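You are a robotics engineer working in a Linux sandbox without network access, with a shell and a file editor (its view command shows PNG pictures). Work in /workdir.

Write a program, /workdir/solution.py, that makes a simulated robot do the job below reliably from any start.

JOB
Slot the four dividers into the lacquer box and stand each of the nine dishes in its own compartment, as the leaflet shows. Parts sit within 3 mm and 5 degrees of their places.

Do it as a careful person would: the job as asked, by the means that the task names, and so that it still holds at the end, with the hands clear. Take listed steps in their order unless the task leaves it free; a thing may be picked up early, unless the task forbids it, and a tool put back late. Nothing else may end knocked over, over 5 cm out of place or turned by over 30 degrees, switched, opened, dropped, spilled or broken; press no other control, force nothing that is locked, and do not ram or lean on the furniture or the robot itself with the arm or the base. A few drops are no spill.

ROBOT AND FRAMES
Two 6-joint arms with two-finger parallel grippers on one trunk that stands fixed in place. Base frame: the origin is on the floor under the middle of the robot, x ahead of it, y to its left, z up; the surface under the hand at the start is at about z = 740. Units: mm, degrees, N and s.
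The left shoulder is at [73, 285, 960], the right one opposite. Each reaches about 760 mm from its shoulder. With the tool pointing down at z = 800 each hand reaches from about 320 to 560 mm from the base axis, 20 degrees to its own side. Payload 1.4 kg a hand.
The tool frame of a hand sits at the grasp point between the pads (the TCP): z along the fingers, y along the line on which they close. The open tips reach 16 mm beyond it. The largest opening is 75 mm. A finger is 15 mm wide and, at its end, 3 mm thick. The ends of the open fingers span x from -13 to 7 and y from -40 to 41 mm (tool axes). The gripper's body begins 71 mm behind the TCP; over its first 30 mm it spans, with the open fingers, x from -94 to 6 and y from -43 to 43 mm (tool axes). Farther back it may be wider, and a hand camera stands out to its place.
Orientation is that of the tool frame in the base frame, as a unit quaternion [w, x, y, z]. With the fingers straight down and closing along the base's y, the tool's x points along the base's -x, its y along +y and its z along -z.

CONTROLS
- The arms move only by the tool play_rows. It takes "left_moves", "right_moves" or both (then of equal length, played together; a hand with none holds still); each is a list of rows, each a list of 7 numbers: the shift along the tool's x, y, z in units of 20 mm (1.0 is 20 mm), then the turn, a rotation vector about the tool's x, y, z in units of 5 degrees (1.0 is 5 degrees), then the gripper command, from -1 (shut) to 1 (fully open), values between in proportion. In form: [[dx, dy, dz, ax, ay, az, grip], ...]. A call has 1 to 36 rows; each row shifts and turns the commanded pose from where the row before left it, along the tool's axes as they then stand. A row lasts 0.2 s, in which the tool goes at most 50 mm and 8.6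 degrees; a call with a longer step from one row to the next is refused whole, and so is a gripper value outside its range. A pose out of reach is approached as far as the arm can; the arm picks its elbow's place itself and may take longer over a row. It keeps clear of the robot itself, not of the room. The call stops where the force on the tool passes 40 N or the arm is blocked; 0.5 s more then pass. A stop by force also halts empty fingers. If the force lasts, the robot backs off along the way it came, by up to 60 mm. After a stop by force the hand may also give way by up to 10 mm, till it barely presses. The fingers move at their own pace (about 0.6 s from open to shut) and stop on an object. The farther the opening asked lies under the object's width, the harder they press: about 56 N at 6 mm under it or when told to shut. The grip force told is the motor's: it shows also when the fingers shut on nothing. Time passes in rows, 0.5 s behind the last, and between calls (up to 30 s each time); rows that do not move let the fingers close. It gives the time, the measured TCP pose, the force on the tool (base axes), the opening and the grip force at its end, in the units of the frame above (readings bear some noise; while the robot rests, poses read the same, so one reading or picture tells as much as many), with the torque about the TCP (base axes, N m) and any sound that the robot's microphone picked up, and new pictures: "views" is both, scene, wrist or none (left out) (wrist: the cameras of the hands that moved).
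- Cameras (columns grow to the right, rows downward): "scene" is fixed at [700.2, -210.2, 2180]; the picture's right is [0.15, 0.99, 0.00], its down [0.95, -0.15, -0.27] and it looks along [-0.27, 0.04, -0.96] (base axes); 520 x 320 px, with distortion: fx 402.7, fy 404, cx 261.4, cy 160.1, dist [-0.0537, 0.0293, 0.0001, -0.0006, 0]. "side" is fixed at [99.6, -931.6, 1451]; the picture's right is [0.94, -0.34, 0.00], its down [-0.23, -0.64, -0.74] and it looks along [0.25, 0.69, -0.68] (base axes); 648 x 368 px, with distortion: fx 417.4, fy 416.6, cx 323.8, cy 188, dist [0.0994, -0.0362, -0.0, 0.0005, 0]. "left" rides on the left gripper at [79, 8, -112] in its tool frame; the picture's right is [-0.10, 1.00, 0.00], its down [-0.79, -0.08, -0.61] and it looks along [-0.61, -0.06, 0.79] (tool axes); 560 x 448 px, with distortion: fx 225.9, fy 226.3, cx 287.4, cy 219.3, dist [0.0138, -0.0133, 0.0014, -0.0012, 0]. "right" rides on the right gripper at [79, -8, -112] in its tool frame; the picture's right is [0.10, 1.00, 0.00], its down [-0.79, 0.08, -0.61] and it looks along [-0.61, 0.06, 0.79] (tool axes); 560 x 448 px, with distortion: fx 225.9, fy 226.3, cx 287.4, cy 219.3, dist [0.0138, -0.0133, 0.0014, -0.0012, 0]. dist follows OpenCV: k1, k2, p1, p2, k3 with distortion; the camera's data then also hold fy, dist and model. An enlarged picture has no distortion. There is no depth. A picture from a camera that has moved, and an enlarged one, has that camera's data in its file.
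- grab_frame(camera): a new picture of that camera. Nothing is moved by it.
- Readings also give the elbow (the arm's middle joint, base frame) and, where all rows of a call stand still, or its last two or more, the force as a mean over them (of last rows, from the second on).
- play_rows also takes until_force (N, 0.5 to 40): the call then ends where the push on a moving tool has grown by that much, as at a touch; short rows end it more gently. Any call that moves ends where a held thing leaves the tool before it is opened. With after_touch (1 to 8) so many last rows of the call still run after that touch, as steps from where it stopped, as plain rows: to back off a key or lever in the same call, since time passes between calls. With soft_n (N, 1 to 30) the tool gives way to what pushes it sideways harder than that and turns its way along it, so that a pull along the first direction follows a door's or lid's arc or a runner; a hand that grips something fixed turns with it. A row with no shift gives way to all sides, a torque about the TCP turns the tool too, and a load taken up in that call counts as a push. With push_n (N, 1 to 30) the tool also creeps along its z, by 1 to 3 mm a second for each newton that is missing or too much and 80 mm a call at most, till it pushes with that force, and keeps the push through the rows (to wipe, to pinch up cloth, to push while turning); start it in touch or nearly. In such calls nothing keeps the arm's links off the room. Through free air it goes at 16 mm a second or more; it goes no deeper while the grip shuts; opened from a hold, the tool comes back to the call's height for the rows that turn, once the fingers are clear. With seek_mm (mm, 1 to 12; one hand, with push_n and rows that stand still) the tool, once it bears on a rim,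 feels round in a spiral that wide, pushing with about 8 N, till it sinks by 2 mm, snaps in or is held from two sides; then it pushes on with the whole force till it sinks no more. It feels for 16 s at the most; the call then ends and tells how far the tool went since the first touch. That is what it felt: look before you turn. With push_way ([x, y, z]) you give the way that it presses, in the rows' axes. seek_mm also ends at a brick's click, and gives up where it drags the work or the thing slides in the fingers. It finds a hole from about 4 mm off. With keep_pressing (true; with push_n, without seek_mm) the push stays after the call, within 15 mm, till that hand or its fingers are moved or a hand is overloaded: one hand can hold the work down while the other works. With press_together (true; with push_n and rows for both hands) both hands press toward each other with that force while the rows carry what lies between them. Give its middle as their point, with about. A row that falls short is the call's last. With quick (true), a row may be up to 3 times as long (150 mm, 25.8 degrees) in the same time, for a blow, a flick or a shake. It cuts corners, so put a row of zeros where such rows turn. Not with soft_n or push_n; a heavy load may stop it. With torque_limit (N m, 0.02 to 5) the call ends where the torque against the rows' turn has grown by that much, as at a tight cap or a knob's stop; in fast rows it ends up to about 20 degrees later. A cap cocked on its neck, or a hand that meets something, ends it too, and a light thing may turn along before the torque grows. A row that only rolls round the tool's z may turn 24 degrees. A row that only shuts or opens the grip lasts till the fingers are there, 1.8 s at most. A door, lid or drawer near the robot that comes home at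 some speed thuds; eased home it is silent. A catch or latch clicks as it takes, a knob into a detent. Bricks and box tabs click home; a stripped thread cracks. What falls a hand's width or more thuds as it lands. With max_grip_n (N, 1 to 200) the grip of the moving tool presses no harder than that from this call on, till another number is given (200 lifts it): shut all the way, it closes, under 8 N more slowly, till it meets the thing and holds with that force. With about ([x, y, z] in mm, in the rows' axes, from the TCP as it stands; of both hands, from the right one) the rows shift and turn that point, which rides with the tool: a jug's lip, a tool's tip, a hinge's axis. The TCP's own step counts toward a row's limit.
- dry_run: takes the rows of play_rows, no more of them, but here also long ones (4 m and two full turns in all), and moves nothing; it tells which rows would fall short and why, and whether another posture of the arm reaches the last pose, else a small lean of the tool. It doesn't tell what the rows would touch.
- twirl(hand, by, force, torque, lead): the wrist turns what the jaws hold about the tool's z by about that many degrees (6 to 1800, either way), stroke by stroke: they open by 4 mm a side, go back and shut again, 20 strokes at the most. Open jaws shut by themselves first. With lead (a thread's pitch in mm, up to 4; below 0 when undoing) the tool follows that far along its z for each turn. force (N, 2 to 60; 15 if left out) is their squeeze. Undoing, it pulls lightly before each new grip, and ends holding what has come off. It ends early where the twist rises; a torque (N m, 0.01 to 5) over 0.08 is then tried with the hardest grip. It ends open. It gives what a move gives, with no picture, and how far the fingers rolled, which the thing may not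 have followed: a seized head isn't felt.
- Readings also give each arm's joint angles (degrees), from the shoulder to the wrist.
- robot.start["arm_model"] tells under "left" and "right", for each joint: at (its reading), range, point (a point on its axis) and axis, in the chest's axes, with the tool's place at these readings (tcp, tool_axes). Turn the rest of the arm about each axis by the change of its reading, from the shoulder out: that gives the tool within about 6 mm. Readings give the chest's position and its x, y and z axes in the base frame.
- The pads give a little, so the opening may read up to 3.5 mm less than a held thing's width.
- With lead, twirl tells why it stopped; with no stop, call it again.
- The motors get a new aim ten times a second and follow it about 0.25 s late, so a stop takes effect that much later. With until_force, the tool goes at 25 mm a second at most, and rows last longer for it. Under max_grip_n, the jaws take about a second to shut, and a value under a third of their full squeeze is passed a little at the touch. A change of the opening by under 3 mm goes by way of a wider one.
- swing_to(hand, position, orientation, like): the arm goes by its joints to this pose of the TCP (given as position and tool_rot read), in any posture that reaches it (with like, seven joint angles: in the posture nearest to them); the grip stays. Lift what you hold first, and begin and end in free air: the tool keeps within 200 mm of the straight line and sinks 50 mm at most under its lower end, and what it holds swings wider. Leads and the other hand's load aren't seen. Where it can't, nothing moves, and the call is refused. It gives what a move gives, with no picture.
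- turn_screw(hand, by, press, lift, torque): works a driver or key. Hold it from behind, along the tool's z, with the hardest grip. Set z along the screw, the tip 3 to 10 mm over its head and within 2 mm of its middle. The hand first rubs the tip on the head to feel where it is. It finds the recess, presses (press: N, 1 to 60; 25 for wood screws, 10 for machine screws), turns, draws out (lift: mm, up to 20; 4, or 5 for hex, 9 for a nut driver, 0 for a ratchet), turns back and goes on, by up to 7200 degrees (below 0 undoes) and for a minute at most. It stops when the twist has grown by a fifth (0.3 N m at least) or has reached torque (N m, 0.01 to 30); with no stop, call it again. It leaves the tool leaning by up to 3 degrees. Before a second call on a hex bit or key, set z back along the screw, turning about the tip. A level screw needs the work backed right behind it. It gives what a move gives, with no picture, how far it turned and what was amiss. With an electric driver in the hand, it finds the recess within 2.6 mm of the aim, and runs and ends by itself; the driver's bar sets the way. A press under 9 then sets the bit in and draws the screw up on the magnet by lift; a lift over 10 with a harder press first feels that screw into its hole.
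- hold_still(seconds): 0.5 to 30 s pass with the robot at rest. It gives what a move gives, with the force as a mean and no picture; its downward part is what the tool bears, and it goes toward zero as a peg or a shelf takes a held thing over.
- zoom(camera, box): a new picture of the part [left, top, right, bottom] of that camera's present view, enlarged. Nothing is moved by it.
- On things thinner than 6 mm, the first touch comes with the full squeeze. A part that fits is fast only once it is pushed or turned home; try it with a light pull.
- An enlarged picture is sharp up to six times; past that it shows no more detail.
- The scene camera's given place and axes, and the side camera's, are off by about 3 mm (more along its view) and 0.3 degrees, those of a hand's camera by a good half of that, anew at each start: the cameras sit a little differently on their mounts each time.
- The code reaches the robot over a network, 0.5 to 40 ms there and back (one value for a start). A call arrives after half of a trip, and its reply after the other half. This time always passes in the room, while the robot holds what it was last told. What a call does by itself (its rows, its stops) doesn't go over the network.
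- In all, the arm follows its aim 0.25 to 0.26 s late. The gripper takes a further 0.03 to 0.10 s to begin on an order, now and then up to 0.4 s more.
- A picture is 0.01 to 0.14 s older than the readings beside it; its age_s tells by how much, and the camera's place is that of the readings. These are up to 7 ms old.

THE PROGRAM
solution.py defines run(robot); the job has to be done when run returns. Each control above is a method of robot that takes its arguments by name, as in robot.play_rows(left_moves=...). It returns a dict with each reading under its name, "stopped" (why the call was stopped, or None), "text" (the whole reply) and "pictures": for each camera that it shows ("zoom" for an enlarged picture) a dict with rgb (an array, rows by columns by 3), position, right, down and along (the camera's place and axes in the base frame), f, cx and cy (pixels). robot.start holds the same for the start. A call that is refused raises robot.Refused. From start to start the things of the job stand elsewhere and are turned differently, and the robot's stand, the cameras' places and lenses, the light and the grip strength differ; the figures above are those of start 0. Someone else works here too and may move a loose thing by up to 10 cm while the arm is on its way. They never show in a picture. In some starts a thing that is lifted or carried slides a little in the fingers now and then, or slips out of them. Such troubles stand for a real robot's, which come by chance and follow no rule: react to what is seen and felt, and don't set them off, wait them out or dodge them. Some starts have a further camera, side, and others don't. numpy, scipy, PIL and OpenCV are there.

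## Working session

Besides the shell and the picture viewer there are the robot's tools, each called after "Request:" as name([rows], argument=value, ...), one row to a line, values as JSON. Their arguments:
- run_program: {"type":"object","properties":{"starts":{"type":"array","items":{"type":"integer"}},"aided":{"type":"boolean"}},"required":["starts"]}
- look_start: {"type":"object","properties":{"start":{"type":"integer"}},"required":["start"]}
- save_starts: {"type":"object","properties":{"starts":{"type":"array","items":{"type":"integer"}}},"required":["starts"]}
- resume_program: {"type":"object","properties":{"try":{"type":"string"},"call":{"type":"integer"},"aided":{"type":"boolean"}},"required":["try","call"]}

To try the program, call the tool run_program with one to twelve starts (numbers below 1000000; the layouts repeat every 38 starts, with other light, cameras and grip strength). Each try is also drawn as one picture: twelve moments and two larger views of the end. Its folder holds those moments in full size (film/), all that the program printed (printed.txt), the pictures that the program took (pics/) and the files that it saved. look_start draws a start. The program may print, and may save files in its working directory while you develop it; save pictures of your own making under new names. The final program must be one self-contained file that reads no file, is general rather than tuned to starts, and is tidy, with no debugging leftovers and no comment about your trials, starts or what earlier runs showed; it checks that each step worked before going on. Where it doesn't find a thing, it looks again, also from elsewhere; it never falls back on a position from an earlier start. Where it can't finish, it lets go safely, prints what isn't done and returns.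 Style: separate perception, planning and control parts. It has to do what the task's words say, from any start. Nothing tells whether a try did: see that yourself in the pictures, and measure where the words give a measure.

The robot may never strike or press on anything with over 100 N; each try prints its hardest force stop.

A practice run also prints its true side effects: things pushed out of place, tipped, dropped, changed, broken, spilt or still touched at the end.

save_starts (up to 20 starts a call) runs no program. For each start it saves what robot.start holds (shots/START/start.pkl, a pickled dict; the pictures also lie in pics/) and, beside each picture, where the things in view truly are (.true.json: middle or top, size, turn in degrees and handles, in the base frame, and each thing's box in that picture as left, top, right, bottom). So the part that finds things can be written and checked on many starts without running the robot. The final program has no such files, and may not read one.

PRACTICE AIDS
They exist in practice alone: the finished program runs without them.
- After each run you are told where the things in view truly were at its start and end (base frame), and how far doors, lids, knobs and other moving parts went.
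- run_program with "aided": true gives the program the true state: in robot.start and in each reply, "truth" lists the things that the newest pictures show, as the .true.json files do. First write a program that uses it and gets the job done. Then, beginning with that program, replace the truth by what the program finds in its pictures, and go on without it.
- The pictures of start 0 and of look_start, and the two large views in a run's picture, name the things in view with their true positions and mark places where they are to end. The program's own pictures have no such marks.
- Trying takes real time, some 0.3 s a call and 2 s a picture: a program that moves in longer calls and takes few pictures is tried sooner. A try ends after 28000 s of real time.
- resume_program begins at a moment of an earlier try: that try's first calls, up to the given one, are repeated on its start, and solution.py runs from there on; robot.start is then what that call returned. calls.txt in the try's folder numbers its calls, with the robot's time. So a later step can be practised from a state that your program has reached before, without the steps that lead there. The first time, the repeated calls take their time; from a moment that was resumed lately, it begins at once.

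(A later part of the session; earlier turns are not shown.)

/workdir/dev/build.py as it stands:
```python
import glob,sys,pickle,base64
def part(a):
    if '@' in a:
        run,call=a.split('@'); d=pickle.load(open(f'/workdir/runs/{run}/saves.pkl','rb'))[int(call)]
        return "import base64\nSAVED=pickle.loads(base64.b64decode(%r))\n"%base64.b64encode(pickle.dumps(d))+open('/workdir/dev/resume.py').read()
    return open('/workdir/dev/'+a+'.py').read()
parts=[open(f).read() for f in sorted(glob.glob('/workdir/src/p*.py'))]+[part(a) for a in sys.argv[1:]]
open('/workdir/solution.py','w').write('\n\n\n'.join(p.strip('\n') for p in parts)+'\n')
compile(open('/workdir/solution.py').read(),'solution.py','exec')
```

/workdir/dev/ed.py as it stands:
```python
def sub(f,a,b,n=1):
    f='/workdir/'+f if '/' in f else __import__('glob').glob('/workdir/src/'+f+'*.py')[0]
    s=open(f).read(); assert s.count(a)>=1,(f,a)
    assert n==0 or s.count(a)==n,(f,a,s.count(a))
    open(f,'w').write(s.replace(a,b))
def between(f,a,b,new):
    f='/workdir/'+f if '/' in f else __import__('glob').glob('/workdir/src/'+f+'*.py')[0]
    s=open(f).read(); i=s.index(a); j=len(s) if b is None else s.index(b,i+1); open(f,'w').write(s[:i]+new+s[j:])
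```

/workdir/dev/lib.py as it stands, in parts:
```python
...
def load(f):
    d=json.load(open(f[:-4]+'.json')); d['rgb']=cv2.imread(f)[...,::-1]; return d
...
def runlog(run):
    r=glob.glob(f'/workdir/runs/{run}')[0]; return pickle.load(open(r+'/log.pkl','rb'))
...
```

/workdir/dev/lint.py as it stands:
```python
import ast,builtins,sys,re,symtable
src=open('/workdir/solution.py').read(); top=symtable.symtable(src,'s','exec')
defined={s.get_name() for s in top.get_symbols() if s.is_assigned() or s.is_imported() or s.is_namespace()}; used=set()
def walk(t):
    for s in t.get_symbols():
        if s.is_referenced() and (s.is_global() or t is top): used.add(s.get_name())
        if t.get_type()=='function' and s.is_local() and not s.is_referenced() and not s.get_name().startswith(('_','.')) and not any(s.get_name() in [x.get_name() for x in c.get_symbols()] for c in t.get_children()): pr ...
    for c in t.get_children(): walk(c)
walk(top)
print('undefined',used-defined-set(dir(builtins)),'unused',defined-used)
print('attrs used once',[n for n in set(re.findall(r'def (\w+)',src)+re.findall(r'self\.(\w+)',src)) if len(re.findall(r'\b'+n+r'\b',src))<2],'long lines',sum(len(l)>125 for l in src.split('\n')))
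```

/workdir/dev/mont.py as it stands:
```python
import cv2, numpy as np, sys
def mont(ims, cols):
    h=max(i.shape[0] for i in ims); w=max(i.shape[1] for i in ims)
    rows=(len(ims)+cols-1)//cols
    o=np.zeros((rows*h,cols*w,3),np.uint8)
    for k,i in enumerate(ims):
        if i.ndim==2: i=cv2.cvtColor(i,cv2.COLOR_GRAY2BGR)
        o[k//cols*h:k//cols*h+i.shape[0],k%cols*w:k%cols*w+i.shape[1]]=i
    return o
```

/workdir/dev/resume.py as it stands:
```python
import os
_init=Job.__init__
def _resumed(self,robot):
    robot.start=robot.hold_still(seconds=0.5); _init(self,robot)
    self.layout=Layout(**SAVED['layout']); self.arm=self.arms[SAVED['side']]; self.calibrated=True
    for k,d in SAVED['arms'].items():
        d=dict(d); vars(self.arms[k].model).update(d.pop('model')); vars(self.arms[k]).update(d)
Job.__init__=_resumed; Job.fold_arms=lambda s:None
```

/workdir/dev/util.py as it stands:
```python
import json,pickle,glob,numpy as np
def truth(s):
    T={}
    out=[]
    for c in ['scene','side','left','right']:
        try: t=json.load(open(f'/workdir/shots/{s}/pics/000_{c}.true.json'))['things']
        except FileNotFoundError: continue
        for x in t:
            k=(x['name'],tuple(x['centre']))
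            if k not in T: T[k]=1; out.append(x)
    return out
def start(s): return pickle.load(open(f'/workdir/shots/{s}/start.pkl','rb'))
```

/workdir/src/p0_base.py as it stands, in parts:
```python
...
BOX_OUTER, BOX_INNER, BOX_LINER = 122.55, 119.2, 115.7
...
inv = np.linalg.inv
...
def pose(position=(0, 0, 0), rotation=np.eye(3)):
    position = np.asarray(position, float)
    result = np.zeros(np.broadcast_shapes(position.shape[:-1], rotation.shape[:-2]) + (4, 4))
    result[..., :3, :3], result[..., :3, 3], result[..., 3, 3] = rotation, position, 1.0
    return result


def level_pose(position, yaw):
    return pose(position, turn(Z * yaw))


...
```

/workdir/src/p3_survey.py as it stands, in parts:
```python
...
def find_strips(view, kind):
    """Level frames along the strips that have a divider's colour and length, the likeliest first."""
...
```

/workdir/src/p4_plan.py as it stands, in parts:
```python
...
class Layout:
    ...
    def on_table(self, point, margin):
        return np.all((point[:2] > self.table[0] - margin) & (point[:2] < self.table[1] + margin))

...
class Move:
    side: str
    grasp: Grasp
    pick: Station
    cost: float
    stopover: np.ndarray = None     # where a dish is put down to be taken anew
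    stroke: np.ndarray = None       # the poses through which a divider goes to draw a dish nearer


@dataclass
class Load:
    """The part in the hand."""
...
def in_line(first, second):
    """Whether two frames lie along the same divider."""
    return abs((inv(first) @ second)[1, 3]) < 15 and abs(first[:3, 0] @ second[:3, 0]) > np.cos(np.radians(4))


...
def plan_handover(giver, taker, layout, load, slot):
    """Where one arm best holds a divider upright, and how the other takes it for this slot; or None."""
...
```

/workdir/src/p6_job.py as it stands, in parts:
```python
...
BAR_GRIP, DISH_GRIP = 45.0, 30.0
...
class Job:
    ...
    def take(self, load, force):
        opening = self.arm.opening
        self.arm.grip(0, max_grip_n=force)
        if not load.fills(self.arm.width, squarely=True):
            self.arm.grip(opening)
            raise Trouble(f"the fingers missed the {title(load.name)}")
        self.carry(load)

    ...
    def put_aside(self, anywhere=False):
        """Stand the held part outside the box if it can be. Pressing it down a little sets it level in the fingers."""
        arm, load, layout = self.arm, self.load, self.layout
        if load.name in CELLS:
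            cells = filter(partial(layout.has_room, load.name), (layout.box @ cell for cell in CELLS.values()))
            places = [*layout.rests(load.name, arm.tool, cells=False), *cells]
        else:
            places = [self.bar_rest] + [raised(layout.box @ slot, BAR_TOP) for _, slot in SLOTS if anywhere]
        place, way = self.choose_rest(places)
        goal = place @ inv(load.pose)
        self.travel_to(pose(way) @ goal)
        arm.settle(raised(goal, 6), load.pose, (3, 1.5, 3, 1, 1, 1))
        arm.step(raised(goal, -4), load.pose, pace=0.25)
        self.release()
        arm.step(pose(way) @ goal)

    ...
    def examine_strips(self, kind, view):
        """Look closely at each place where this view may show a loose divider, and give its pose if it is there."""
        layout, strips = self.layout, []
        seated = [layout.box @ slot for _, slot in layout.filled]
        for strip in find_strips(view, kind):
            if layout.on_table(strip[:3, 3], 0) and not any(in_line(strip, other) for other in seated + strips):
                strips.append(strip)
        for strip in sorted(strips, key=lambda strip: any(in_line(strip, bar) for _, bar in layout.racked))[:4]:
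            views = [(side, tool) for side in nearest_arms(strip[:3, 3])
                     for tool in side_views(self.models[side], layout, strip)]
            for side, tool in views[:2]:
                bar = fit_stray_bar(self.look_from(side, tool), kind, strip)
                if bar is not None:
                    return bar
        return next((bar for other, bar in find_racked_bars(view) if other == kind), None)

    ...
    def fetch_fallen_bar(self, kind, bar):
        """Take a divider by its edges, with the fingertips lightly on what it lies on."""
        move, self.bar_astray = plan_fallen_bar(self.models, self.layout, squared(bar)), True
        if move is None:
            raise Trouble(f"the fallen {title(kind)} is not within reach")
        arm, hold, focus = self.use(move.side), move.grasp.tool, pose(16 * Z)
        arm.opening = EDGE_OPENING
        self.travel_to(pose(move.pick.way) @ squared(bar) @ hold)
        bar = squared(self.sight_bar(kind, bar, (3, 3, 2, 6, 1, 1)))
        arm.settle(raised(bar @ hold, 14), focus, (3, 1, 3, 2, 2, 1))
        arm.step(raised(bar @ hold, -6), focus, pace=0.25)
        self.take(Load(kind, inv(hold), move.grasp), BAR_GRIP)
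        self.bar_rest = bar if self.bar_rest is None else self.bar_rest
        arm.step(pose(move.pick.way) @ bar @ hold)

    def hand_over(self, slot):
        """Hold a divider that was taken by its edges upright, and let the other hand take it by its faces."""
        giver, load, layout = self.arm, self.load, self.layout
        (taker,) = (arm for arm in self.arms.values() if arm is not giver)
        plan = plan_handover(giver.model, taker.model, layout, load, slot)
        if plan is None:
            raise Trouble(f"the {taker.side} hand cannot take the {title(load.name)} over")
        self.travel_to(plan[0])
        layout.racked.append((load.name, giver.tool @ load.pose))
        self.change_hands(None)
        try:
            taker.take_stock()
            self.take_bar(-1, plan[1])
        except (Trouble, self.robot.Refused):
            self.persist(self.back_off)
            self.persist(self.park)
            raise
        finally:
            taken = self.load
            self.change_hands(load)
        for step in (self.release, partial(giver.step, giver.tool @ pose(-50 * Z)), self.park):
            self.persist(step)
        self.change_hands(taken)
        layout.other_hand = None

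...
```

```bash
cd /workdir/dev; cat > /tmp/e.py <<'EOF'
from ed import *
sub('p6','''        seated = [layout.box @ slot for _, slot in layout.filled]
        for strip in find_strips(view, kind):
            if layout.on_table(strip[:3, 3], 0) and not any(in_line(strip, other) for other in seated + strips):
''','''        walls = [level_pose((0, 0, 0), 90 * quarter) @ pose(Y * (BOX_OUTER + 3)) for quarter in range(4)]
        known = [layout.box @ frame for frame in walls + [slot for _, slot in layout.filled]]
        for strip in find_strips(view, kind):
            if layout.on_table(strip[:3, 3], 0) and not any(in_line(strip, other) for other in known + strips):
''')
sub('p6','''        plan = plan_handover(giver.model, taker.model, layout, load, slot)
''','''        plan = (plan_handover(giver.model, taker.model, layout, load, slot)
                or plan_handover(giver.model, taker.model, layout, load, inv(layout.box) @ self.bar_rest))
''')
sub('p6','''        self.take(Load(kind, inv(hold), move.grasp), BAR_GRIP)
        self.bar_rest = bar if self.bar_rest is None else self.bar_rest
''','''        self.take(Load(kind, inv(hold), move.grasp, origin=bar), BAR_GRIP)
        self.bar_rest = bar if self.bar_rest is None else self.bar_rest
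''')
sub('p6','''        else:
            places = [self.bar_rest] +''','''        elif load.grasp.edgewise:
            places = [load.origin]
        else:
            places = [self.bar_rest] +''')
sub('p4','''    stopover: np.ndarray = None
    setbacks: int = 0
''','''    stopover: np.ndarray = None
    origin: np.ndarray = None
    setbacks: int = 0
''')
EOF
PYTHONPATH=. python3 /tmp/e.py; cd ..; python3 dev/build.py; python3 dev/lint.py | tail -3;  grep -v '^ PLAN [sN]' runs/053_start22/printed.txt | awk '/DELIVER_BAR plain c77/{p=1} p' | cut -c1-150 | head -44; cd dev; python3 - <<'EOF'
from lib import *
L=runlog('053_start22'); print([(i,e['call']) for i,e in enumerate(L) if 76<e['call']<125])
for i in (21,25,27,28,29):
    print(i,[(t['centre'],t.get('tilt'),t.get('foot_top_z')) for t in L[i]['truth'] if t['name']=='plain divider' or 'box' in t['name']])
EOF
```

```text
unused local fetch_bar slot
undefined set() unused {'run'}
attrs used once [] long lines 0
DELIVER_BAR plain c77
   #22 c81 bar 0.81/63 [ 0.33  0.73 -0.09 -0.31  0.68 -0.21]
   #22 c81 bar 0.84/64 [ 3.44  0.53 -1.17  0.01 -0.07 -0.07]
   #22 c81 bar 0.62/60 [ 0.54  0.7   0.06 -0.02 -4.69 -0.31]
   #22 c81 bar 0.84/64 [ 3.27  0.57 -0.82 -0.02  5.66 -0.06]
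   #22 c81 bar 0.85/71 [ 3.74  0.15  1.03  0.15 -4.47 -0.36]
   #22 c81 bar 0.65/71 [ 1.53  0.18  0.65 -0.05 -9.48 -0.56]
   #21 c80 box 0.88/352 [ 0.58 -0.57  0.37 -0.51  0.81  0.2 ]
      step [ 0.62 -1.63 10.02 -9.72 -1.29  0.02] miss [-1.53 -0.51 -1.55  0.01  0.17  0.08] F [ 4. -1. -1.]
      step [-0.15 -0.11  0.29 -0.11 -0.19 -0.01] miss [ 0.15 -1.81 -1.86 -0.11  0.02 -0.13] F [-2. -0.  0.]
      step [ 0.06 -0.3   0.81 -1.07 -0.    0.12] miss [-0.   -0.49 -2.45  0.35 -0.14 -0.  ] F [ 3. -1.  0.]
      step [ 0.01 -0.2   0.17  0.36 -0.01 -0.02] miss [-0.53 -2.09 -1.65  0.04 -0.06  0.  ] F [1. 0. 0.]
      step [-0.01  0.08 -0.79  0.43  0.    0.11] miss [ 0.15 -0.44  1.16  0.23 -0.13  0.06] F [-7.  1.  0.]
   #23 c87 box 0.87/288 [-0.68 -0.01 -0.24 -0.08  0.06  0.02]
      step [ 0.03  0.91 -0.37 -0.27  0.01  0.11] miss [-0.51 -0.43 -2.9  -0.16 -0.1   0.14] F [ 1.  0. -1.]
      step [ 0.07 -0.08  0.19 -0.23 -0.11 -0.02] miss [-0.74 -0.04 -2.88 -0.06 -0.24  0.16] F [ 6. -0. -1.]
      step [-0.1   0.15 -0.61  0.63  0.28  0.01] miss [-0.57 -0.16 -1.83 -0.16  0.07  0.14] F [-5.  1.  0.]
      step [ 0.05 -0.08  0.1  -0.12 -0.18 -0.1 ] miss [-0.42  0.27 -1.4  -0.03 -0.12  0.07] F [-1. -0.  0.]
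   #24 c92 box 0.86/289 [ 1.83 -0.16  0.45 -0.02 -0.02 -0.25]
      step [-0.04  1.11 -0.28 -0.38  0.09  0.01] miss [ 1.16 -0.03  0.62 -0.28  0.1  -0.12] F [ 5. -1.  1.]
      step [ 0.63  0.55 -0.92  1.05 -0.98 -0.9 ] miss [ 3.5   1.    3.62 -0.53 -0.63 -0.37] F [-3. -0.  2.]
   #25 c95 box 0.84/286 [0.54 0.2  0.44 0.08 0.   0.03]
   #25 c95 box 0.84/286 [ 0.57  0.06  0.33  0.02 -0.    0.01]
   #25 c95 box 0.84/286 [2.68 0.27 1.46 0.24 0.16 0.1 ]
      step [ 0.2   0.47 -0.2  -0.68 -0.9   0.6 ] miss [ 5.38  1.74 13.39 -0.75 -1.58  0.08] F [-2.  0.  4.]
      step [-1.   -0.   -0.4   0.    2.89  0.3 ] miss [ 3.16  2.73 14.68  0.16 -2.3   0.04] F [-6.  3.  2.]
   #26 c98 box 0.87/280 [-1.33 -1.04  1.71  0.12  0.06  0.18]
      step [ 0.14 -1.69  0.13  2.02 -0.72 -0.19] miss [-1.86  0.19  0.11 -0.39  0.4   0.08] F [-3.  1. -0.]
 INSERTED False
   #28 c103 bar 0.92/59 [-0.    0.5  -0.07 -0.1   5.93  0.26]
   #28 c103 bar 0.92/60 [-0.46  0.39 -0.55 -0.1   6.69  0.11]
   #28 c103 bar 0.90/63 [-0.68  0.32 -0.91 -0.1   0.19  0.01]
   #28 c103 bar 0.26/78 [ 0.    0.33 -0.32 -0.03  0.49  0.09]
   #28 c103 bar 0.93/70 [-0.19 -0.09  2.06 -0.05  2.16 -0.35]
   #28 c103 bar 0.93/73 [-1.03 -0.12  1.84 -0.1  -4.49 -0.41]
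TROUBLE c103 the hand's camera does not show the plain divider in the fingers [560.  73. 825.] 4.1
Setback: the hand's camera does not show the plain divider in the fingers
SURVEY #29 c116 box [521.81   3.82] 0.2 bars 3 + 0 dishes 9 placed 0 leaflet True
DELIVER_BAR plain c116
   #31 c120 bar 0.90/60 [-0.02  0.49 -0.06 -0.06  6.01  0.25]
   #31 c120 bar 0.92/60 [-0.41  0.41 -0.49 -0.1   6.69  0.12]
   #31 c120 bar 0.90/62 [-0.56  0.33 -0.89 -0.11  0.19  0.03]
   #31 c120 bar 0.25/79 [-0.23  0.39 -0.33 -0.04  0.67  0.11]
   #31 c120 bar 0.91/70 [-0.48 -0.01  2.36 -0.1   2.08 -0.33]
[(21, 80), (22, 81), (23, 87), (24, 92), (25, 95), (26, 98), (27, 102), (28, 103), (29, 116), (30, 119), (31, 120)]
21 [([532.0, 0.0, 755.0], 0, [740.0, 770.0]), ([565.0, 310.0, 755.0], 0, [744.0, 767.0]), ([570.0, -1.0, 818.0], 1, [805.0, 830.0]), ([852.0, 32.0, 873.0], 0, [740.0, 1005.0])]
25 [([532.0, 0.0, 755.0], 0, [740.0, 770.0]), ([565.0, 310.0, 755.0], 0, [744.0, 767.0]), ([571.0, 4.0, 777.0], 2, [762.0, 793.0]), ([852.0, 32.0, 873.0], 0, [740.0, 1005.0])]
27 [([532.0, 0.0, 755.0], 0, [740.0, 770.0]), ([565.0, 310.0, 755.0], 0, [744.0, 767.0]), ([569.0, 0.0, 808.0], 6, [783.0, 832.0]), ([852.0, 32.0, 873.0], 0, [740.0, 1005.0])]
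28 [([532.0, 0.0, 755.0], 0, [740.0, 770.0]), ([565.0, 310.0, 755.0], 0, [744.0, 767.0]), ([569.0, 0.0, 808.0], 6, [783.0, 832.0]), ([852.0, 32.0, 873.0], 0, [740.0, 1005.0])]
29 [([532.0, 0.0, 755.0], 0, [740.0, 770.0]), ([565.0, 310.0, 755.0], 0, [744.0, 767.0]), ([305.0, 659.0, 1000.0], 6, [977.0, 1023.0])]
```

```bash
cd /workdir; cp -r src dev/src_bak_0440; python3 dev/build.py trace
```

```text
(no output)
```

Request:
run_program(starts=[173,174,175,176,177,178,179,181,182,183,184,185])

```text
start 173: the program ran to its end; ended at 747 s after 408 calls; force stops 0; side effects: none; picture: runs/054_start173/film.png
truly, at the start (base frame, mm): lacquer box middle [302.0, -49.0, 755.0], turned -89.0 degrees; plain divider middle [365.0, 260.0, 755.0], turned 0.0 degrees; black divider middle [365.0, 310.0, 755.0], turned 0.0 degrees; plain divider middle [365.0, 160.0, 755.0], turned 0.0 degrees; black divider middle [365.0, 210.0, 755.0], turned 0.0 degrees; black bean dish middle [276.0, -408.0, 764.0], turned 11.0 degrees; egg roll dish middle [380.0, -241.0, 764.0], turned 44.0 degrees; kelp roll dish middle [307.0, -537.0, 760.0], turned -100.0 degrees; fish cake dish middle [489.0, -423.0, 764.0], turned 47.0 degrees; prawn dish middle [235.0, -313.0, 764.0], turned -161.0 degrees; chestnut dish middle [477.0, -97.0, 760.0], turned 108.0 degrees; lotus root dish middle [507.0, -539.0, 760.0], turned 14.0 degrees; salmon roe dish middle [491.0, -13.0, 760.0], turned -147.0 degrees; carrot dish middle [383.0, -381.0, 764.0], turned -29.0 degrees; serving tray middle [365.0, -325.0, 746.0], turned -90.0 degrees; divider tray middle [365.0, 235.0, 746.0], turned -90.0 degrees
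truly, at the end (base frame, mm): lacquer box middle [301.0, -48.0, 755.0], turned -89.0 degrees; plain divider middle [341.0, -47.0, 758.0], turned -89.0 degrees; black divider middle [303.0, -88.0, 758.0], turned 1.0 degrees; plain divider middle [262.0, -50.0, 758.0], turned -89.0 degrees; black divider middle [301.0, -9.0, 758.0], turned 1.0 degrees; black bean dish middle [378.0, 33.0, 767.0], turned 123.0 degrees; egg roll dish middle [380.0, -46.0, 767.0], turned 95.0 degrees; kelp roll dish middle [382.0, -126.0, 767.0], turned -1.0 degrees; fish cake dish middle [301.0, 30.0, 767.0], turned 117.0 degrees; prawn dish middle [303.0, -49.0, 767.0], turned -121.0 degrees; chestnut dish middle [304.0, -127.0, 767.0], turned 157.0 degrees; lotus root dish middle [222.0, 30.0, 767.0], turned 173.0 degrees; salmon roe dish middle [222.0, -49.0, 767.0], turned 49.0 degrees; carrot dish middle [223.0, -129.0, 767.0], turned -49.0 degrees; divider tray middle [365.0, 235.0, 746.0], turned -90.0 degrees; serving tray middle [365.0, -325.0, 746.0], turned -90.0 degrees

start 174: the program ran to its end; ended at 856 s after 473 calls; force stops 0; side effects: none; picture: runs/054_start174/film.png
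truly, at the start (base frame, mm): lacquer box middle [532.0, 0.0, 755.0], turned -90.0 degrees; plain divider middle [565.0, 310.0, 755.0], turned 0.0 degrees; black divider middle [565.0, 360.0, 755.0], turned 0.0 degrees; plain divider middle [565.0, 210.0, 755.0], turned 0.0 degrees; black divider middle [565.0, 260.0, 755.0], turned 0.0 degrees; black bean dish middle [604.0, -471.0, 760.0], turned 4.0 degrees; egg roll dish middle [665.0, -193.0, 764.0], turned -53.0 degrees; kelp roll dish middle [465.0, -275.0, 764.0], turned -16.0 degrees; fish cake dish middle [692.0, -477.0, 760.0], turned 93.0 degrees; prawn dish middle [456.0, -178.0, 764.0], turned -156.0 degrees; chestnut dish middle [483.0, -351.0, 764.0], turned 87.0 degrees; lotus root dish middle [380.0, -297.0, 762.0], turned 175.0 degrees; salmon roe dish middle [477.0, -444.0, 760.0], turned -12.0 degrees; carrot dish middle [579.0, -284.0, 764.0], turned -100.0 degrees; divider tray middle [565.0, 285.0, 746.0], turned -90.0 degrees
truly, at the end (base frame, mm): lacquer box middle [532.0, 1.0, 755.0], turned -90.0 degrees; plain divider middle [571.0, 0.0, 758.0], turned -90.0 degrees; black divider middle [532.0, 40.0, 758.0], turned 0.0 degrees; plain divider middle [492.0, 0.0, 758.0], turned -90.0 degrees; black divider middle [531.0, -39.0, 758.0], turned 0.0 degrees; black bean dish middle [612.0, 80.0, 767.0], turned 30.0 degrees; egg roll dish middle [611.0, 1.0, 767.0], turned -23.0 degrees; kelp roll dish middle [611.0, -79.0, 767.0], turned 15.0 degrees; fish cake dish middle [532.0, 80.0, 767.0], turned 144.0 degrees; prawn dish middle [532.0, 1.0, 767.0], turned -137.0 degrees; chestnut dish middle [532.0, -79.0, 767.0], turned 126.0 degrees; lotus root dish middle [454.0, 80.0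, 767.0], turned -145.0 degrees; salmon roe dish middle [453.0, 0.0, 767.0], turned 35.0 degrees; carrot dish middle [453.0, -79.0, 767.0], turned -59.0 degrees

start 175: the program ran to its end; ended at 852 s after 452 calls; force stops 0; side effects: none; picture: runs/054_start175/film.png
truly, at the start (base frame, mm): lacquer box middle [370.0, 55.0, 755.0], turned -90.0 degrees; plain divider middle [405.0, 365.0, 755.0], turned 2.0 degrees; black divider middle [403.0, 415.0, 755.0], turned 2.0 degrees; plain divider middle [409.0, 265.0, 755.0], turned 2.0 degrees; black divider middle [407.0, 315.0, 755.0], turned 2.0 degrees; black bean dish middle [630.0, -247.0, 760.0], turned 118.0 degrees; egg roll dish middle [545.0, 96.0, 760.0], turned 85.0 degrees; kelp roll dish middle [339.0, -235.0, 764.0], turned 26.0 degrees; fish cake dish middle [650.0, -346.0, 760.0], turned 72.0 degrees; prawn dish middle [514.0, -128.0, 764.0], turned 6.0 degrees; chestnut dish middle [548.0, -29.0, 760.0], turned 19.0 degrees; lotus root dish middle [205.0, -291.0, 760.0], turned -97.0 degrees; salmon roe dish middle [457.0, -404.0, 760.0], turned 46.0 degrees; carrot dish middle [474.0, -222.0, 764.0], turned 80.0 degrees; serving tray middle [415.0, -225.0, 746.0], turned -90.0 degrees; divider tray middle [406.0, 340.0, 746.0], turned -88.0 degrees
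truly, at the end (base frame, mm): lacquer box middle [370.0, 55.0, 755.0], turned -90.0 degrees; plain divider middle [409.0, 55.0, 758.0], turned -90.0 degrees; black divider middle [370.0, 94.0, 758.0], turned 0.0 degrees; plain divider middle [331.0, 55.0, 758.0], turned -90.0 degrees; black divider middle [370.0, 15.0, 758.0], turned 0.0 degrees; black bean dish middle [449.0, 133.0, 767.0], turned -131.0 degrees; egg roll dish middle [449.0, 55.0, 767.0], turned 66.0 degrees; kelp roll dish middle [450.0, -24.0, 767.0], turned 65.0 degrees; fish cake dish middle [370.0, 134.0, 767.0], turned 108.0 degrees; prawn dish middle [371.0, 56.0, 767.0], turned 35.0 degrees; chestnut dish middle [370.0, -25.0, 767.0], turned 29.0 degrees; lotus root dish middle [292.0, 134.0, 767.0], turned -114.0 degrees; salmon roe dish middle [291.0, 54.0, 767.0], turned 96.0 degrees; carrot dish middle [291.0, -24.0, 767.0], turned 120.0 degrees; divider tray middle [406.0, 340.0, 746.0], turned -88.0 degrees

start 176: the program ran to its end; ended at 1409 s after 949 calls; force stops 0; side effects: none; picture: runs/054_start176/film.png
truly, at the start (base frame, mm): lacquer box middle [466.0, -95.0, 755.0], turned -91.0 degrees; plain divider middle [503.0, 222.0, 755.0], turned -3.0 degrees; black divider middle [505.0, 271.0, 755.0], turned -3.0 degrees; plain divider middle [498.0, 122.0, 755.0], turned -3.0 degrees; black divider middle [500.0, 172.0, 755.0], turned -3.0 degrees; black bean dish middle [490.0, -471.0, 764.0], turned 160.0 degrees; egg roll dish middle [765.0, -367.0, 760.0], turned -79.0 degrees; kelp roll dish middle [442.0, -367.0, 764.0], turned -102.0 degrees; fish cake dish middle [522.0, -560.0, 760.0], turned -122.0 degrees; prawn dish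 middle [330.0, -316.0, 762.0], turned 117.0 degrees; chestnut dish middle [615.0, -375.0, 764.0], turned 95.0 degrees; lotus root dish middle [727.0, -547.0, 760.0], turned 29.0 degrees; salmon roe dish middle [371.0, -576.0, 760.0], turned -89.0 degrees; carrot dish middle [649.0, -198.0, 760.0], turned -17.0 degrees; serving tray middle [515.0, -375.0, 746.0], turned -90.0 degrees; divider tray middle [501.0, 197.0, 746.0], turned -93.0 degrees
truly, at the end (base frame, mm): lacquer box middle [466.0, -95.0, 755.0], turned -91.0 degrees; plain divider middle [427.0, -94.0, 758.0], turned -91.0 degrees; black divider middle [527.0, 289.0, 746.0], turned -4.0 degrees; plain divider middle [505.0, -95.0, 758.0], turned 89.0 degrees; black divider middle [466.0, -135.0, 758.0], turned -1.0 degrees; black bean dish middle [490.0, -471.0, 764.0], turned 160.0 degrees; egg roll dish middle [765.0, -367.0, 760.0], turned -79.0 degrees; kelp roll dish middle [442.0, -367.0, 764.0], turned -102.0 degrees; fish cake dish middle [522.0, -560.0, 760.0], turned -122.0 degrees; prawn dish middle [330.0, -316.0, 762.0], turned 117.0 degrees; chestnut dish middle [615.0, -375.0, 764.0], turned 95.0 degrees; lotus root dish middle [727.0, -547.0, 760.0], turned 29.0 degrees; salmon roe dish middle [371.0, -576.0, 760.0], turned -89.0 degrees; carrot dish middle [649.0, -198.0, 760.0], turned -17.0 degrees

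start 177: the program ran to its end; ended at 822 s after 464 calls; force stops 0; side effects: none; picture: runs/054_start177/film.png
truly, at the start (base frame, mm): lacquer box middle [405.0, 9.0, 755.0], turned -91.0 degrees; plain divider middle [463.0, 322.0, 755.0], turned -5.0 degrees; black divider middle [467.0, 372.0, 755.0], turned -5.0 degrees; plain divider middle [455.0, 223.0, 755.0], turned -5.0 degrees; black divider middle [459.0, 273.0, 755.0], turned -5.0 degrees; black bean dish middle [528.0, -512.0, 760.0], turned 54.0 degrees; egg roll dish middle [671.0, -302.0, 760.0], turned -38.0 degrees; kelp roll dish middle [378.0, -362.0, 764.0], turned 149.0 degrees; fish cake dish middle [601.0, -49.0, 760.0], turned -63.0 degrees; prawn dish middle [469.0, -371.0, 764.0], turned -130.0 degrees; chestnut dish middle [555.0, -324.0, 764.0], turned 162.0 degrees; lotus root dish middle [280.0, -265.0, 762.0], turned -6.0 degrees; salmon roe dish middle [626.0, -461.0, 760.0], turned 164.0 degrees; carrot dish middle [504.0, -199.0, 764.0], turned -103.0 degrees; divider tray middle [461.0, 297.0, 746.0], turned -95.0 degrees; serving tray middle [465.0, -275.0, 746.0], turned -90.0 degrees
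truly, at the end (base frame, mm): lacquer box middle [405.0, 9.0, 755.0], turned -91.0 degrees; plain divider middle [365.0, 10.0, 758.0], turned -91.0 degrees; black divider middle [406.0, 48.0, 758.0], turned -1.0 degrees; plain divider middle [444.0, 8.0, 758.0], turned -91.0 degrees; black divider middle [404.0, -30.0, 758.0], turned -1.0 degrees; black bean dish middle [485.0, 85.0, 767.0], turned 34.0 degrees; egg roll dish middle [484.0, 7.0, 767.0], turned 13.0 degrees; kelp roll dish middle [482.0, -72.0, 767.0], turned -162.0 degrees; fish cake dish middle [408.0, 89.0, 767.0], turned -44.0 degrees; prawn dish middle [405.0, 9.0, 767.0], turned -79.0 degrees; chestnut dish middle [403.0, -71.0, 767.0], turned -147.0 degrees; lotus root dish middle [329.0, 89.0, 767.0], turned 83.0 degrees; salmon roe dish middle [327.0, 12.0, 767.0], turned -136.0 degrees; carrot dish middle [325.0, -68.0, 767.0], turned -73.0 degrees; divider tray middle [461.0, 298.0, 746.0], turned -95.0 degrees

start 178: the program ran to its end; ended at 849 s after 462 calls; force stops 0; side effects: none; picture: runs/054_start178/film.png
truly, at the start (base frame, mm): lacquer box middle [414.0, 2.0, 755.0], turned -91.0 degrees; plain divider middle [448.0, 322.0, 755.0], turned 1.0 degrees; black divider middle [447.0, 372.0, 755.0], turned 1.0 degrees; plain divider middle [449.0, 222.0, 755.0], turned 1.0 degrees; black divider middle [448.0, 272.0, 755.0], turned 1.0 degrees; black bean dish middle [418.0, -496.0, 760.0], turned 44.0 degrees; egg roll dish middle [534.0, -284.0, 764.0], turned 71.0 degrees; kelp roll dish middle [365.0, -275.0, 764.0], turned -16.0 degrees; fish cake dish middle [591.0, -9.0, 760.0], turned -21.0 degrees; prawn dish middle [280.0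, -207.0, 762.0], turned -137.0 degrees; chestnut dish middle [473.0, -202.0, 764.0], turned 76.0 degrees; lotus root dish middle [386.0, -365.0, 764.0], turned -138.0 degrees; salmon roe dish middle [594.0, -101.0, 760.0], turned -96.0 degrees; carrot dish middle [571.0, -366.0, 764.0], turned -117.0 degrees; serving tray middle [465.0, -275.0, 746.0], turned -90.0 degrees; divider tray middle [448.0, 297.0, 746.0], turned -89.0 degrees
truly, at the end (base frame, mm): lacquer box middle [414.0, 2.0, 755.0], turned -91.0 degrees; plain divider middle [374.0, 2.0, 758.0], turned -91.0 degrees; black divider middle [414.0, 41.0, 758.0], turned -1.0 degrees; plain divider middle [453.0, 1.0, 758.0], turned -91.0 degrees; black divider middle [413.0, -38.0, 758.0], turned -1.0 degrees; black bean dish middle [495.0, 81.0, 767.0], turned 25.0 degrees; egg roll dish middle [493.0, -1.0, 767.0], turned 121.0 degrees; kelp roll dish middle [491.0, -79.0, 767.0], turned 32.0 degrees; fish cake dish middle [415.0, 80.0, 767.0], turned -11.0 degrees; prawn dish middle [414.0, 3.0, 767.0], turned 136.0 degrees; chestnut dish middle [412.0, -78.0, 767.0], turned 116.0 degrees; lotus root dish middle [336.0, 81.0, 767.0], turned -68.0 degrees; salmon roe dish middle [334.0, 3.0, 767.0], turned -76.0 degrees; carrot dish middle [333.0, -76.0, 767.0], turned -67.0 degrees; divider tray middle [448.0, 297.0, 746.0], turned -89.0 degrees

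start 179: the program ran to its end; ended at 753 s after 405 calls; force stops 0; side effects: none; picture: runs/054_start179/film.png
truly, at the start (base frame, mm): lacquer box middle [352.0, -57.0, 755.0], turned -90.0 degrees; plain divider middle [415.0, 260.0, 755.0], turned 0.0 degrees; black divider middle [415.0, 310.0, 755.0], turned 0.0 degrees; plain divider middle [415.0, 160.0, 755.0], turned 0.0 degrees; black divider middle [415.0, 210.0, 755.0], turned 0.0 degrees; black bean dish middle [230.0, -373.0, 762.0], turned -15.0 degrees; egg roll dish middle [726.0, -333.0, 760.0], turned -27.0 degrees; kelp roll dish middle [382.0, -527.0, 760.0], turned 50.0 degrees; fish cake dish middle [513.0, -386.0, 764.0], turned 108.0 degrees; prawn dish middle [532.0, -45.0, 760.0], turned 94.0 degrees; chestnut dish middle [532.0, -122.0, 760.0], turned -65.0 degrees; lotus root dish middle [348.0, -301.0, 764.0], turned -156.0 degrees; salmon roe dish middle [538.0, -273.0, 764.0], turned -59.0 degrees; carrot dish middle [435.0, -417.0, 764.0], turned -73.0 degrees; divider tray middle [415.0, 235.0, 746.0], turned -90.0 degrees; serving tray middle [415.0, -325.0, 746.0], turned -90.0 degrees
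truly, at the end (base frame, mm): lacquer box middle [352.0, -57.0, 755.0], turned -90.0 degrees; plain divider middle [313.0, -57.0, 758.0], turned -90.0 degrees; black divider middle [352.0, -17.0, 758.0], turned 0.0 degrees; plain divider middle [392.0, -57.0, 758.0], turned -90.0 degrees; black divider middle [352.0, -96.0, 758.0], turned 0.0 degrees; black bean dish middle [433.0, 23.0, 767.0], turned 73.0 degrees; egg roll dish middle [432.0, -56.0, 767.0], turned 2.0 degrees; kelp roll dish middle [432.0, -137.0, 767.0], turned 141.0 degrees; fish cake dish middle [352.0, 22.0, 767.0], turned 166.0 degrees; prawn dish middle [353.0, -56.0, 767.0], turned 103.0 degrees; chestnut dish middle [352.0, -136.0, 767.0], turned -36.0 degrees; lotus root dish middle [274.0, 22.0, 767.0], turned -104.0 degrees; salmon roe dish middle [275.0, -56.0, 767.0], turned -8.0 degrees; carrot dish middle [275.0, -136.0, 767.0], turned -4.0 degrees; divider tray middle [415.0, 235.0, 746.0], turned -90.0 degrees

start 181: the program ran to its end; ended at 787 s after 452 calls; force stops 0; side effects: none; picture: runs/054_start181/film.png
truly, at the start (base frame, mm): lacquer box middle [331.0, -53.0, 755.0], turned -90.0 degrees; plain divider middle [364.0, 267.0, 755.0], turned -2.0 degrees; black divider middle [366.0, 317.0, 755.0], turned -2.0 degrees; plain divider middle [361.0, 167.0, 755.0], turned -2.0 degrees; black divider middle [362.0, 217.0, 755.0], turned -2.0 degrees; black bean dish middle [372.0, -534.0, 760.0], turned 31.0 degrees; egg roll dish middle [465.0, -243.0, 764.0], turned -53.0 degrees; kelp roll dish middle [265.0, -325.0, 764.0], turned -16.0 degrees; fish cake dish middle [582.0, -342.0, 760.0], turned -62.0 degrees; prawn dish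 middle [233.0, -247.0, 764.0], turned -160.0 degrees; chestnut dish middle [269.0, -513.0, 760.0], turned -109.0 degrees; lotus root dish middle [482.0, -416.0, 764.0], turned 72.0 degrees; salmon roe dish middle [365.0, -243.0, 764.0], turned 169.0 degrees; carrot dish middle [384.0, -373.0, 764.0], turned -71.0 degrees; serving tray middle [365.0, -325.0, 746.0], turned -90.0 degrees; divider tray middle [363.0, 242.0, 746.0], turned -92.0 degrees
truly, at the end (base frame, mm): lacquer box middle [331.0, -52.0, 755.0], turned -90.0 degrees; plain divider middle [370.0, -52.0, 758.0], turned -90.0 degrees; black divider middle [331.0, -92.0, 758.0], turned 0.0 degrees; plain divider middle [291.0, -53.0, 758.0], turned -90.0 degrees; black divider middle [331.0, -13.0, 758.0], turned 0.0 degrees; black bean dish middle [409.0, 26.0, 767.0], turned 92.0 degrees; egg roll dish middle [411.0, -52.0, 767.0], turned -24.0 degrees; kelp roll dish middle [410.0, -132.0, 767.0], turned 73.0 degrees; fish cake dish middle [331.0, 26.0, 767.0], turned 138.0 degrees; prawn dish middle [332.0, -51.0, 767.0], turned -131.0 degrees; chestnut dish middle [332.0, -133.0, 767.0], turned 11.0 degrees; lotus root dish middle [251.0, 25.0, 767.0], turned 141.0 degrees; salmon roe dish middle [252.0, -53.0, 767.0], turned -151.0 degrees; carrot dish middle [253.0, -133.0, 767.0], turned -2.0 degrees; divider tray middle [363.0, 242.0, 746.0], turned -92.0 degrees; serving tray middle [365.0, -325.0, 746.0], turned -90.0 degrees

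start 182: the program ran to its end; ended at 775 s after 413 calls; force stops 0; side effects: none; picture: runs/054_start182/film.png
truly, at the start (base frame, mm): lacquer box middle [412.0, 0.0, 755.0], turned -87.0 degrees; plain divider middle [456.0, 322.0, 755.0], turned 2.0 degrees; black divider middle [454.0, 372.0, 755.0], turned 2.0 degrees; plain divider middle [459.0, 222.0, 755.0], turned 2.0 degrees; black divider middle [457.0, 272.0, 755.0], turned 2.0 degrees; black bean dish middle [453.0, -476.0, 760.0], turned -4.0 degrees; egg roll dish middle [591.0, -55.0, 760.0], turned 61.0 degrees; kelp roll dish middle [418.0, -320.0, 764.0], turned -38.0 degrees; fish cake dish middle [319.0, -474.0, 760.0], turned -130.0 degrees; prawn dish middle [365.0, -193.0, 764.0], turned 58.0 degrees; chestnut dish middle [534.0, -464.0, 760.0], turned 118.0 degrees; lotus root dish middle [582.0, -250.0, 764.0], turned 43.0 degrees; salmon roe dish middle [541.0, -359.0, 764.0], turned 14.0 degrees; carrot dish middle [492.0, -221.0, 764.0], turned 31.0 degrees; serving tray middle [465.0, -275.0, 746.0], turned -90.0 degrees; divider tray middle [456.0, 297.0, 746.0], turned -88.0 degrees
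truly, at the end (base frame, mm): lacquer box middle [412.0, 0.0, 755.0], turned -87.0 degrees; plain divider middle [372.0, -3.0, 758.0], turned -87.0 degrees; black divider middle [409.0, 39.0, 758.0], turned 3.0 degrees; plain divider middle [451.0, 2.0, 758.0], turned -87.0 degrees; black divider middle [413.0, -39.0, 758.0], turned 3.0 degrees; black bean dish middle [487.0, 83.0, 767.0], turned -25.0 degrees; egg roll dish middle [491.0, 6.0, 767.0], turned 94.0 degrees; kelp roll dish middle [496.0, -74.0, 767.0], turned 10.0 degrees; fish cake dish middle [407.0, 78.0, 767.0], turned -50.0 degrees; prawn dish middle [413.0, 0.0, 767.0], turned 86.0 degrees; chestnut dish middle [416.0, -80.0, 767.0], turned -172.0 degrees; lotus root dish middle [328.0, 74.0, 767.0], turned 93.0 degrees; salmon roe dish middle [333.0, -4.0, 767.0], turned 74.0 degrees; carrot dish middle [338.0, -83.0, 767.0], turned 71.0 degrees; divider tray middle [456.0, 297.0, 746.0], turned -88.0 degrees

start 183: the program ran to its end; ended at 1388 s after 838 calls; force stops 0; side effects: none; picture: runs/054_start183/film.png
truly, at the start (base frame, mm): lacquer box middle [311.0, 13.0, 755.0], turned -88.0 degrees; plain divider middle [348.0, 312.0, 755.0], turned -1.0 degrees; black divider middle [348.0, 362.0, 755.0], turned -1.0 degrees; plain divider middle [346.0, 212.0, 755.0], turned -1.0 degrees; black divider middle [347.0, 262.0, 755.0], turned -1.0 degrees; black bean dish middle [550.0, -304.0, 761.0], turned -42.0 degrees; egg roll dish middle [465.0, -193.0, 764.0], turned -53.0 degrees; kelp roll dish middle [265.0, -275.0, 764.0], turned -16.0 degrees; fish cake dish middle [438.0, -486.0, 760.0], turned 109.0 degrees; prawn dish middle [248.0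, -194.0, 764.0], turned 180.0 degrees; chestnut dish middle [465.0, -275.0, 764.0], turned 95.0 degrees; lotus root dish middle [314.0, -467.0, 760.0], turned -124.0 degrees; salmon roe dish middle [503.0, -82.0, 760.0], turned -87.0 degrees; carrot dish middle [365.0, -275.0, 764.0], turned -154.0 degrees; divider tray middle [347.0, 287.0, 746.0], turned -91.0 degrees; serving tray middle [365.0, -275.0, 746.0], turned -90.0 degrees
truly, at the end (base frame, mm): lacquer box middle [272.0, 13.0, 755.0], turned -89.0 degrees; plain divider middle [312.0, 14.0, 758.0], turned -89.0 degrees; black divider middle [348.0, 362.0, 755.0], turned -1.0 degrees; plain divider middle [346.0, 212.0, 755.0], turned -1.0 degrees; black divider middle [347.0, 262.0, 755.0], turned -1.0 degrees; black bean dish middle [550.0, -304.0, 761.0], turned -42.0 degrees; egg roll dish middle [465.0, -193.0, 764.0], turned -53.0 degrees; kelp roll dish middle [265.0, -275.0, 764.0], turned -16.0 degrees; fish cake dish middle [438.0, -486.0, 760.0], turned 109.0 degrees; prawn dish middle [248.0, -194.0, 764.0], turned 180.0 degrees; chestnut dish middle [465.0, -275.0, 764.0], turned 95.0 degrees; lotus root dish middle [314.0, -467.0, 760.0], turned -124.0 degrees; salmon roe dish middle [503.0, -82.0, 760.0], turned -87.0 degrees; carrot dish middle [365.0, -275.0, 764.0], turned -154.0 degrees; divider tray middle [347.0, 287.0, 746.0], turned -91.0 degrees

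start 184: the program ran to its end; ended at 776 s after 431 calls; force stops 0; side effects: none; picture: runs/054_start184/film.png
truly, at the start (base frame, mm): lacquer box middle [510.0, 52.0, 755.0], turned -84.0 degrees; plain divider middle [571.0, 368.0, 755.0], turned 1.0 degrees; black divider middle [570.0, 418.0, 755.0], turned 1.0 degrees; plain divider middle [572.0, 268.0, 755.0], turned 1.0 degrees; black divider middle [571.0, 318.0, 755.0], turned 1.0 degrees; black bean dish middle [485.0, -300.0, 764.0], turned 14.0 degrees; egg roll dish middle [665.0, -143.0, 764.0], turned -53.0 degrees; kelp roll dish middle [623.0, -421.0, 760.0], turned -135.0 degrees; fish cake dish middle [493.0, -435.0, 760.0], turned 168.0 degrees; prawn dish middle [382.0, -361.0, 762.0], turned 172.0 degrees; chestnut dish middle [671.0, -308.0, 764.0], turned 156.0 degrees; lotus root dish middle [380.0, -245.0, 762.0], turned -103.0 degrees; salmon roe dish middle [565.0, -143.0, 764.0], turned 169.0 degrees; carrot dish middle [486.0, -215.0, 764.0], turned -18.0 degrees; divider tray middle [571.0, 343.0, 746.0], turned -89.0 degrees
truly, at the end (base frame, mm): lacquer box middle [510.0, 52.0, 755.0], turned -84.0 degrees; plain divider middle [471.0, 48.0, 758.0], turned -85.0 degrees; black divider middle [506.0, 91.0, 758.0], turned 6.0 degrees; plain divider middle [549.0, 56.0, 758.0], turned -84.0 degrees; black divider middle [513.0, 13.0, 758.0], turned 6.0 degrees; black bean dish middle [582.0, 140.0, 767.0], turned 73.0 degrees; egg roll dish middle [590.0, 61.0, 767.0], turned -13.0 degrees; kelp roll dish middle [598.0, -20.0, 767.0], turned -74.0 degrees; fish cake dish middle [502.0, 130.0, 767.0], turned -121.0 degrees; prawn dish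 middle [510.0, 51.0, 767.0], turned -127.0 degrees; chestnut dish middle [519.0, -26.0, 767.0], turned -153.0 degrees; lotus root dish middle [423.0, 122.0, 767.0], turned -63.0 degrees; salmon roe dish middle [431.0, 44.0, 767.0], turned -161.0 degrees; carrot dish middle [439.0, -34.0, 767.0], turned 23.0 degrees

start 185: the program ran to its end; ended at 749 s after 409 calls; force stops 0; side effects: none; picture: runs/054_start185/film.png
truly, at the start (base frame, mm): lacquer box middle [404.0, -98.0, 755.0], turned -93.0 degrees; plain divider middle [415.0, 210.0, 755.0], turned 0.0 degrees; black divider middle [415.0, 260.0, 755.0], turned 0.0 degrees; plain divider middle [415.0, 110.0, 755.0], turned 0.0 degrees; black divider middle [415.0, 160.0, 755.0], turned 0.0 degrees; black bean dish middle [634.0, -408.0, 760.0], turned -1.0 degrees; egg roll dish middle [395.0, -299.0, 764.0], turned 91.0 degrees; kelp roll dish middle [315.0, -375.0, 764.0], turned -16.0 degrees; fish cake dish middle [457.0, -559.0, 760.0], turned 25.0 degrees; prawn dish middle [497.0, -279.0, 764.0], turned -110.0 degrees; chestnut dish middle [414.0, -461.0, 764.0], turned 125.0 degrees; lotus root dish middle [287.0, -460.0, 764.0], turned -43.0 degrees; salmon roe dish middle [502.0, -470.0, 764.0], turned -156.0 degrees; carrot dish middle [463.0, -379.0, 764.0], turned -68.0 degrees; serving tray middle [415.0, -375.0, 746.0], turned -90.0 degrees; divider tray middle [415.0, 185.0, 746.0], turned -90.0 degrees
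truly, at the end (base frame, mm): lacquer box middle [338.0, -99.0, 755.0], turned -93.0 degrees; plain divider middle [377.0, -101.0, 758.0], turned -93.0 degrees; black divider middle [339.0, -60.0, 758.0], turned -3.0 degrees; plain divider middle [298.0, -96.0, 758.0], turned -94.0 degrees; black divider middle [335.0, -138.0, 758.0], turned -3.0 degrees; black bean dish middle [421.0, -25.0, 767.0], turned 48.0 degrees; egg roll dish middle [418.0, -103.0, 767.0], turned 131.0 degrees; kelp roll dish middle [412.0, -183.0, 767.0], turned 43.0 degrees; fish cake dish middle [342.0, -21.0, 767.0], turned 94.0 degrees; prawn dish middle [338.0, -99.0, 767.0], turned -70.0 degrees; chestnut dish middle [334.0, -178.0, 767.0], turned -176.0 degrees; lotus root dish middle [263.0, -17.0, 767.0], turned 36.0 degrees; salmon roe dish middle [260.0, -94.0, 767.0], turned -58.0 degrees; carrot dish middle [255.0, -174.0, 767.0], turned -9.0 degrees; divider tray middle [415.0, 185.0, 746.0], turned -90.0 degrees
```

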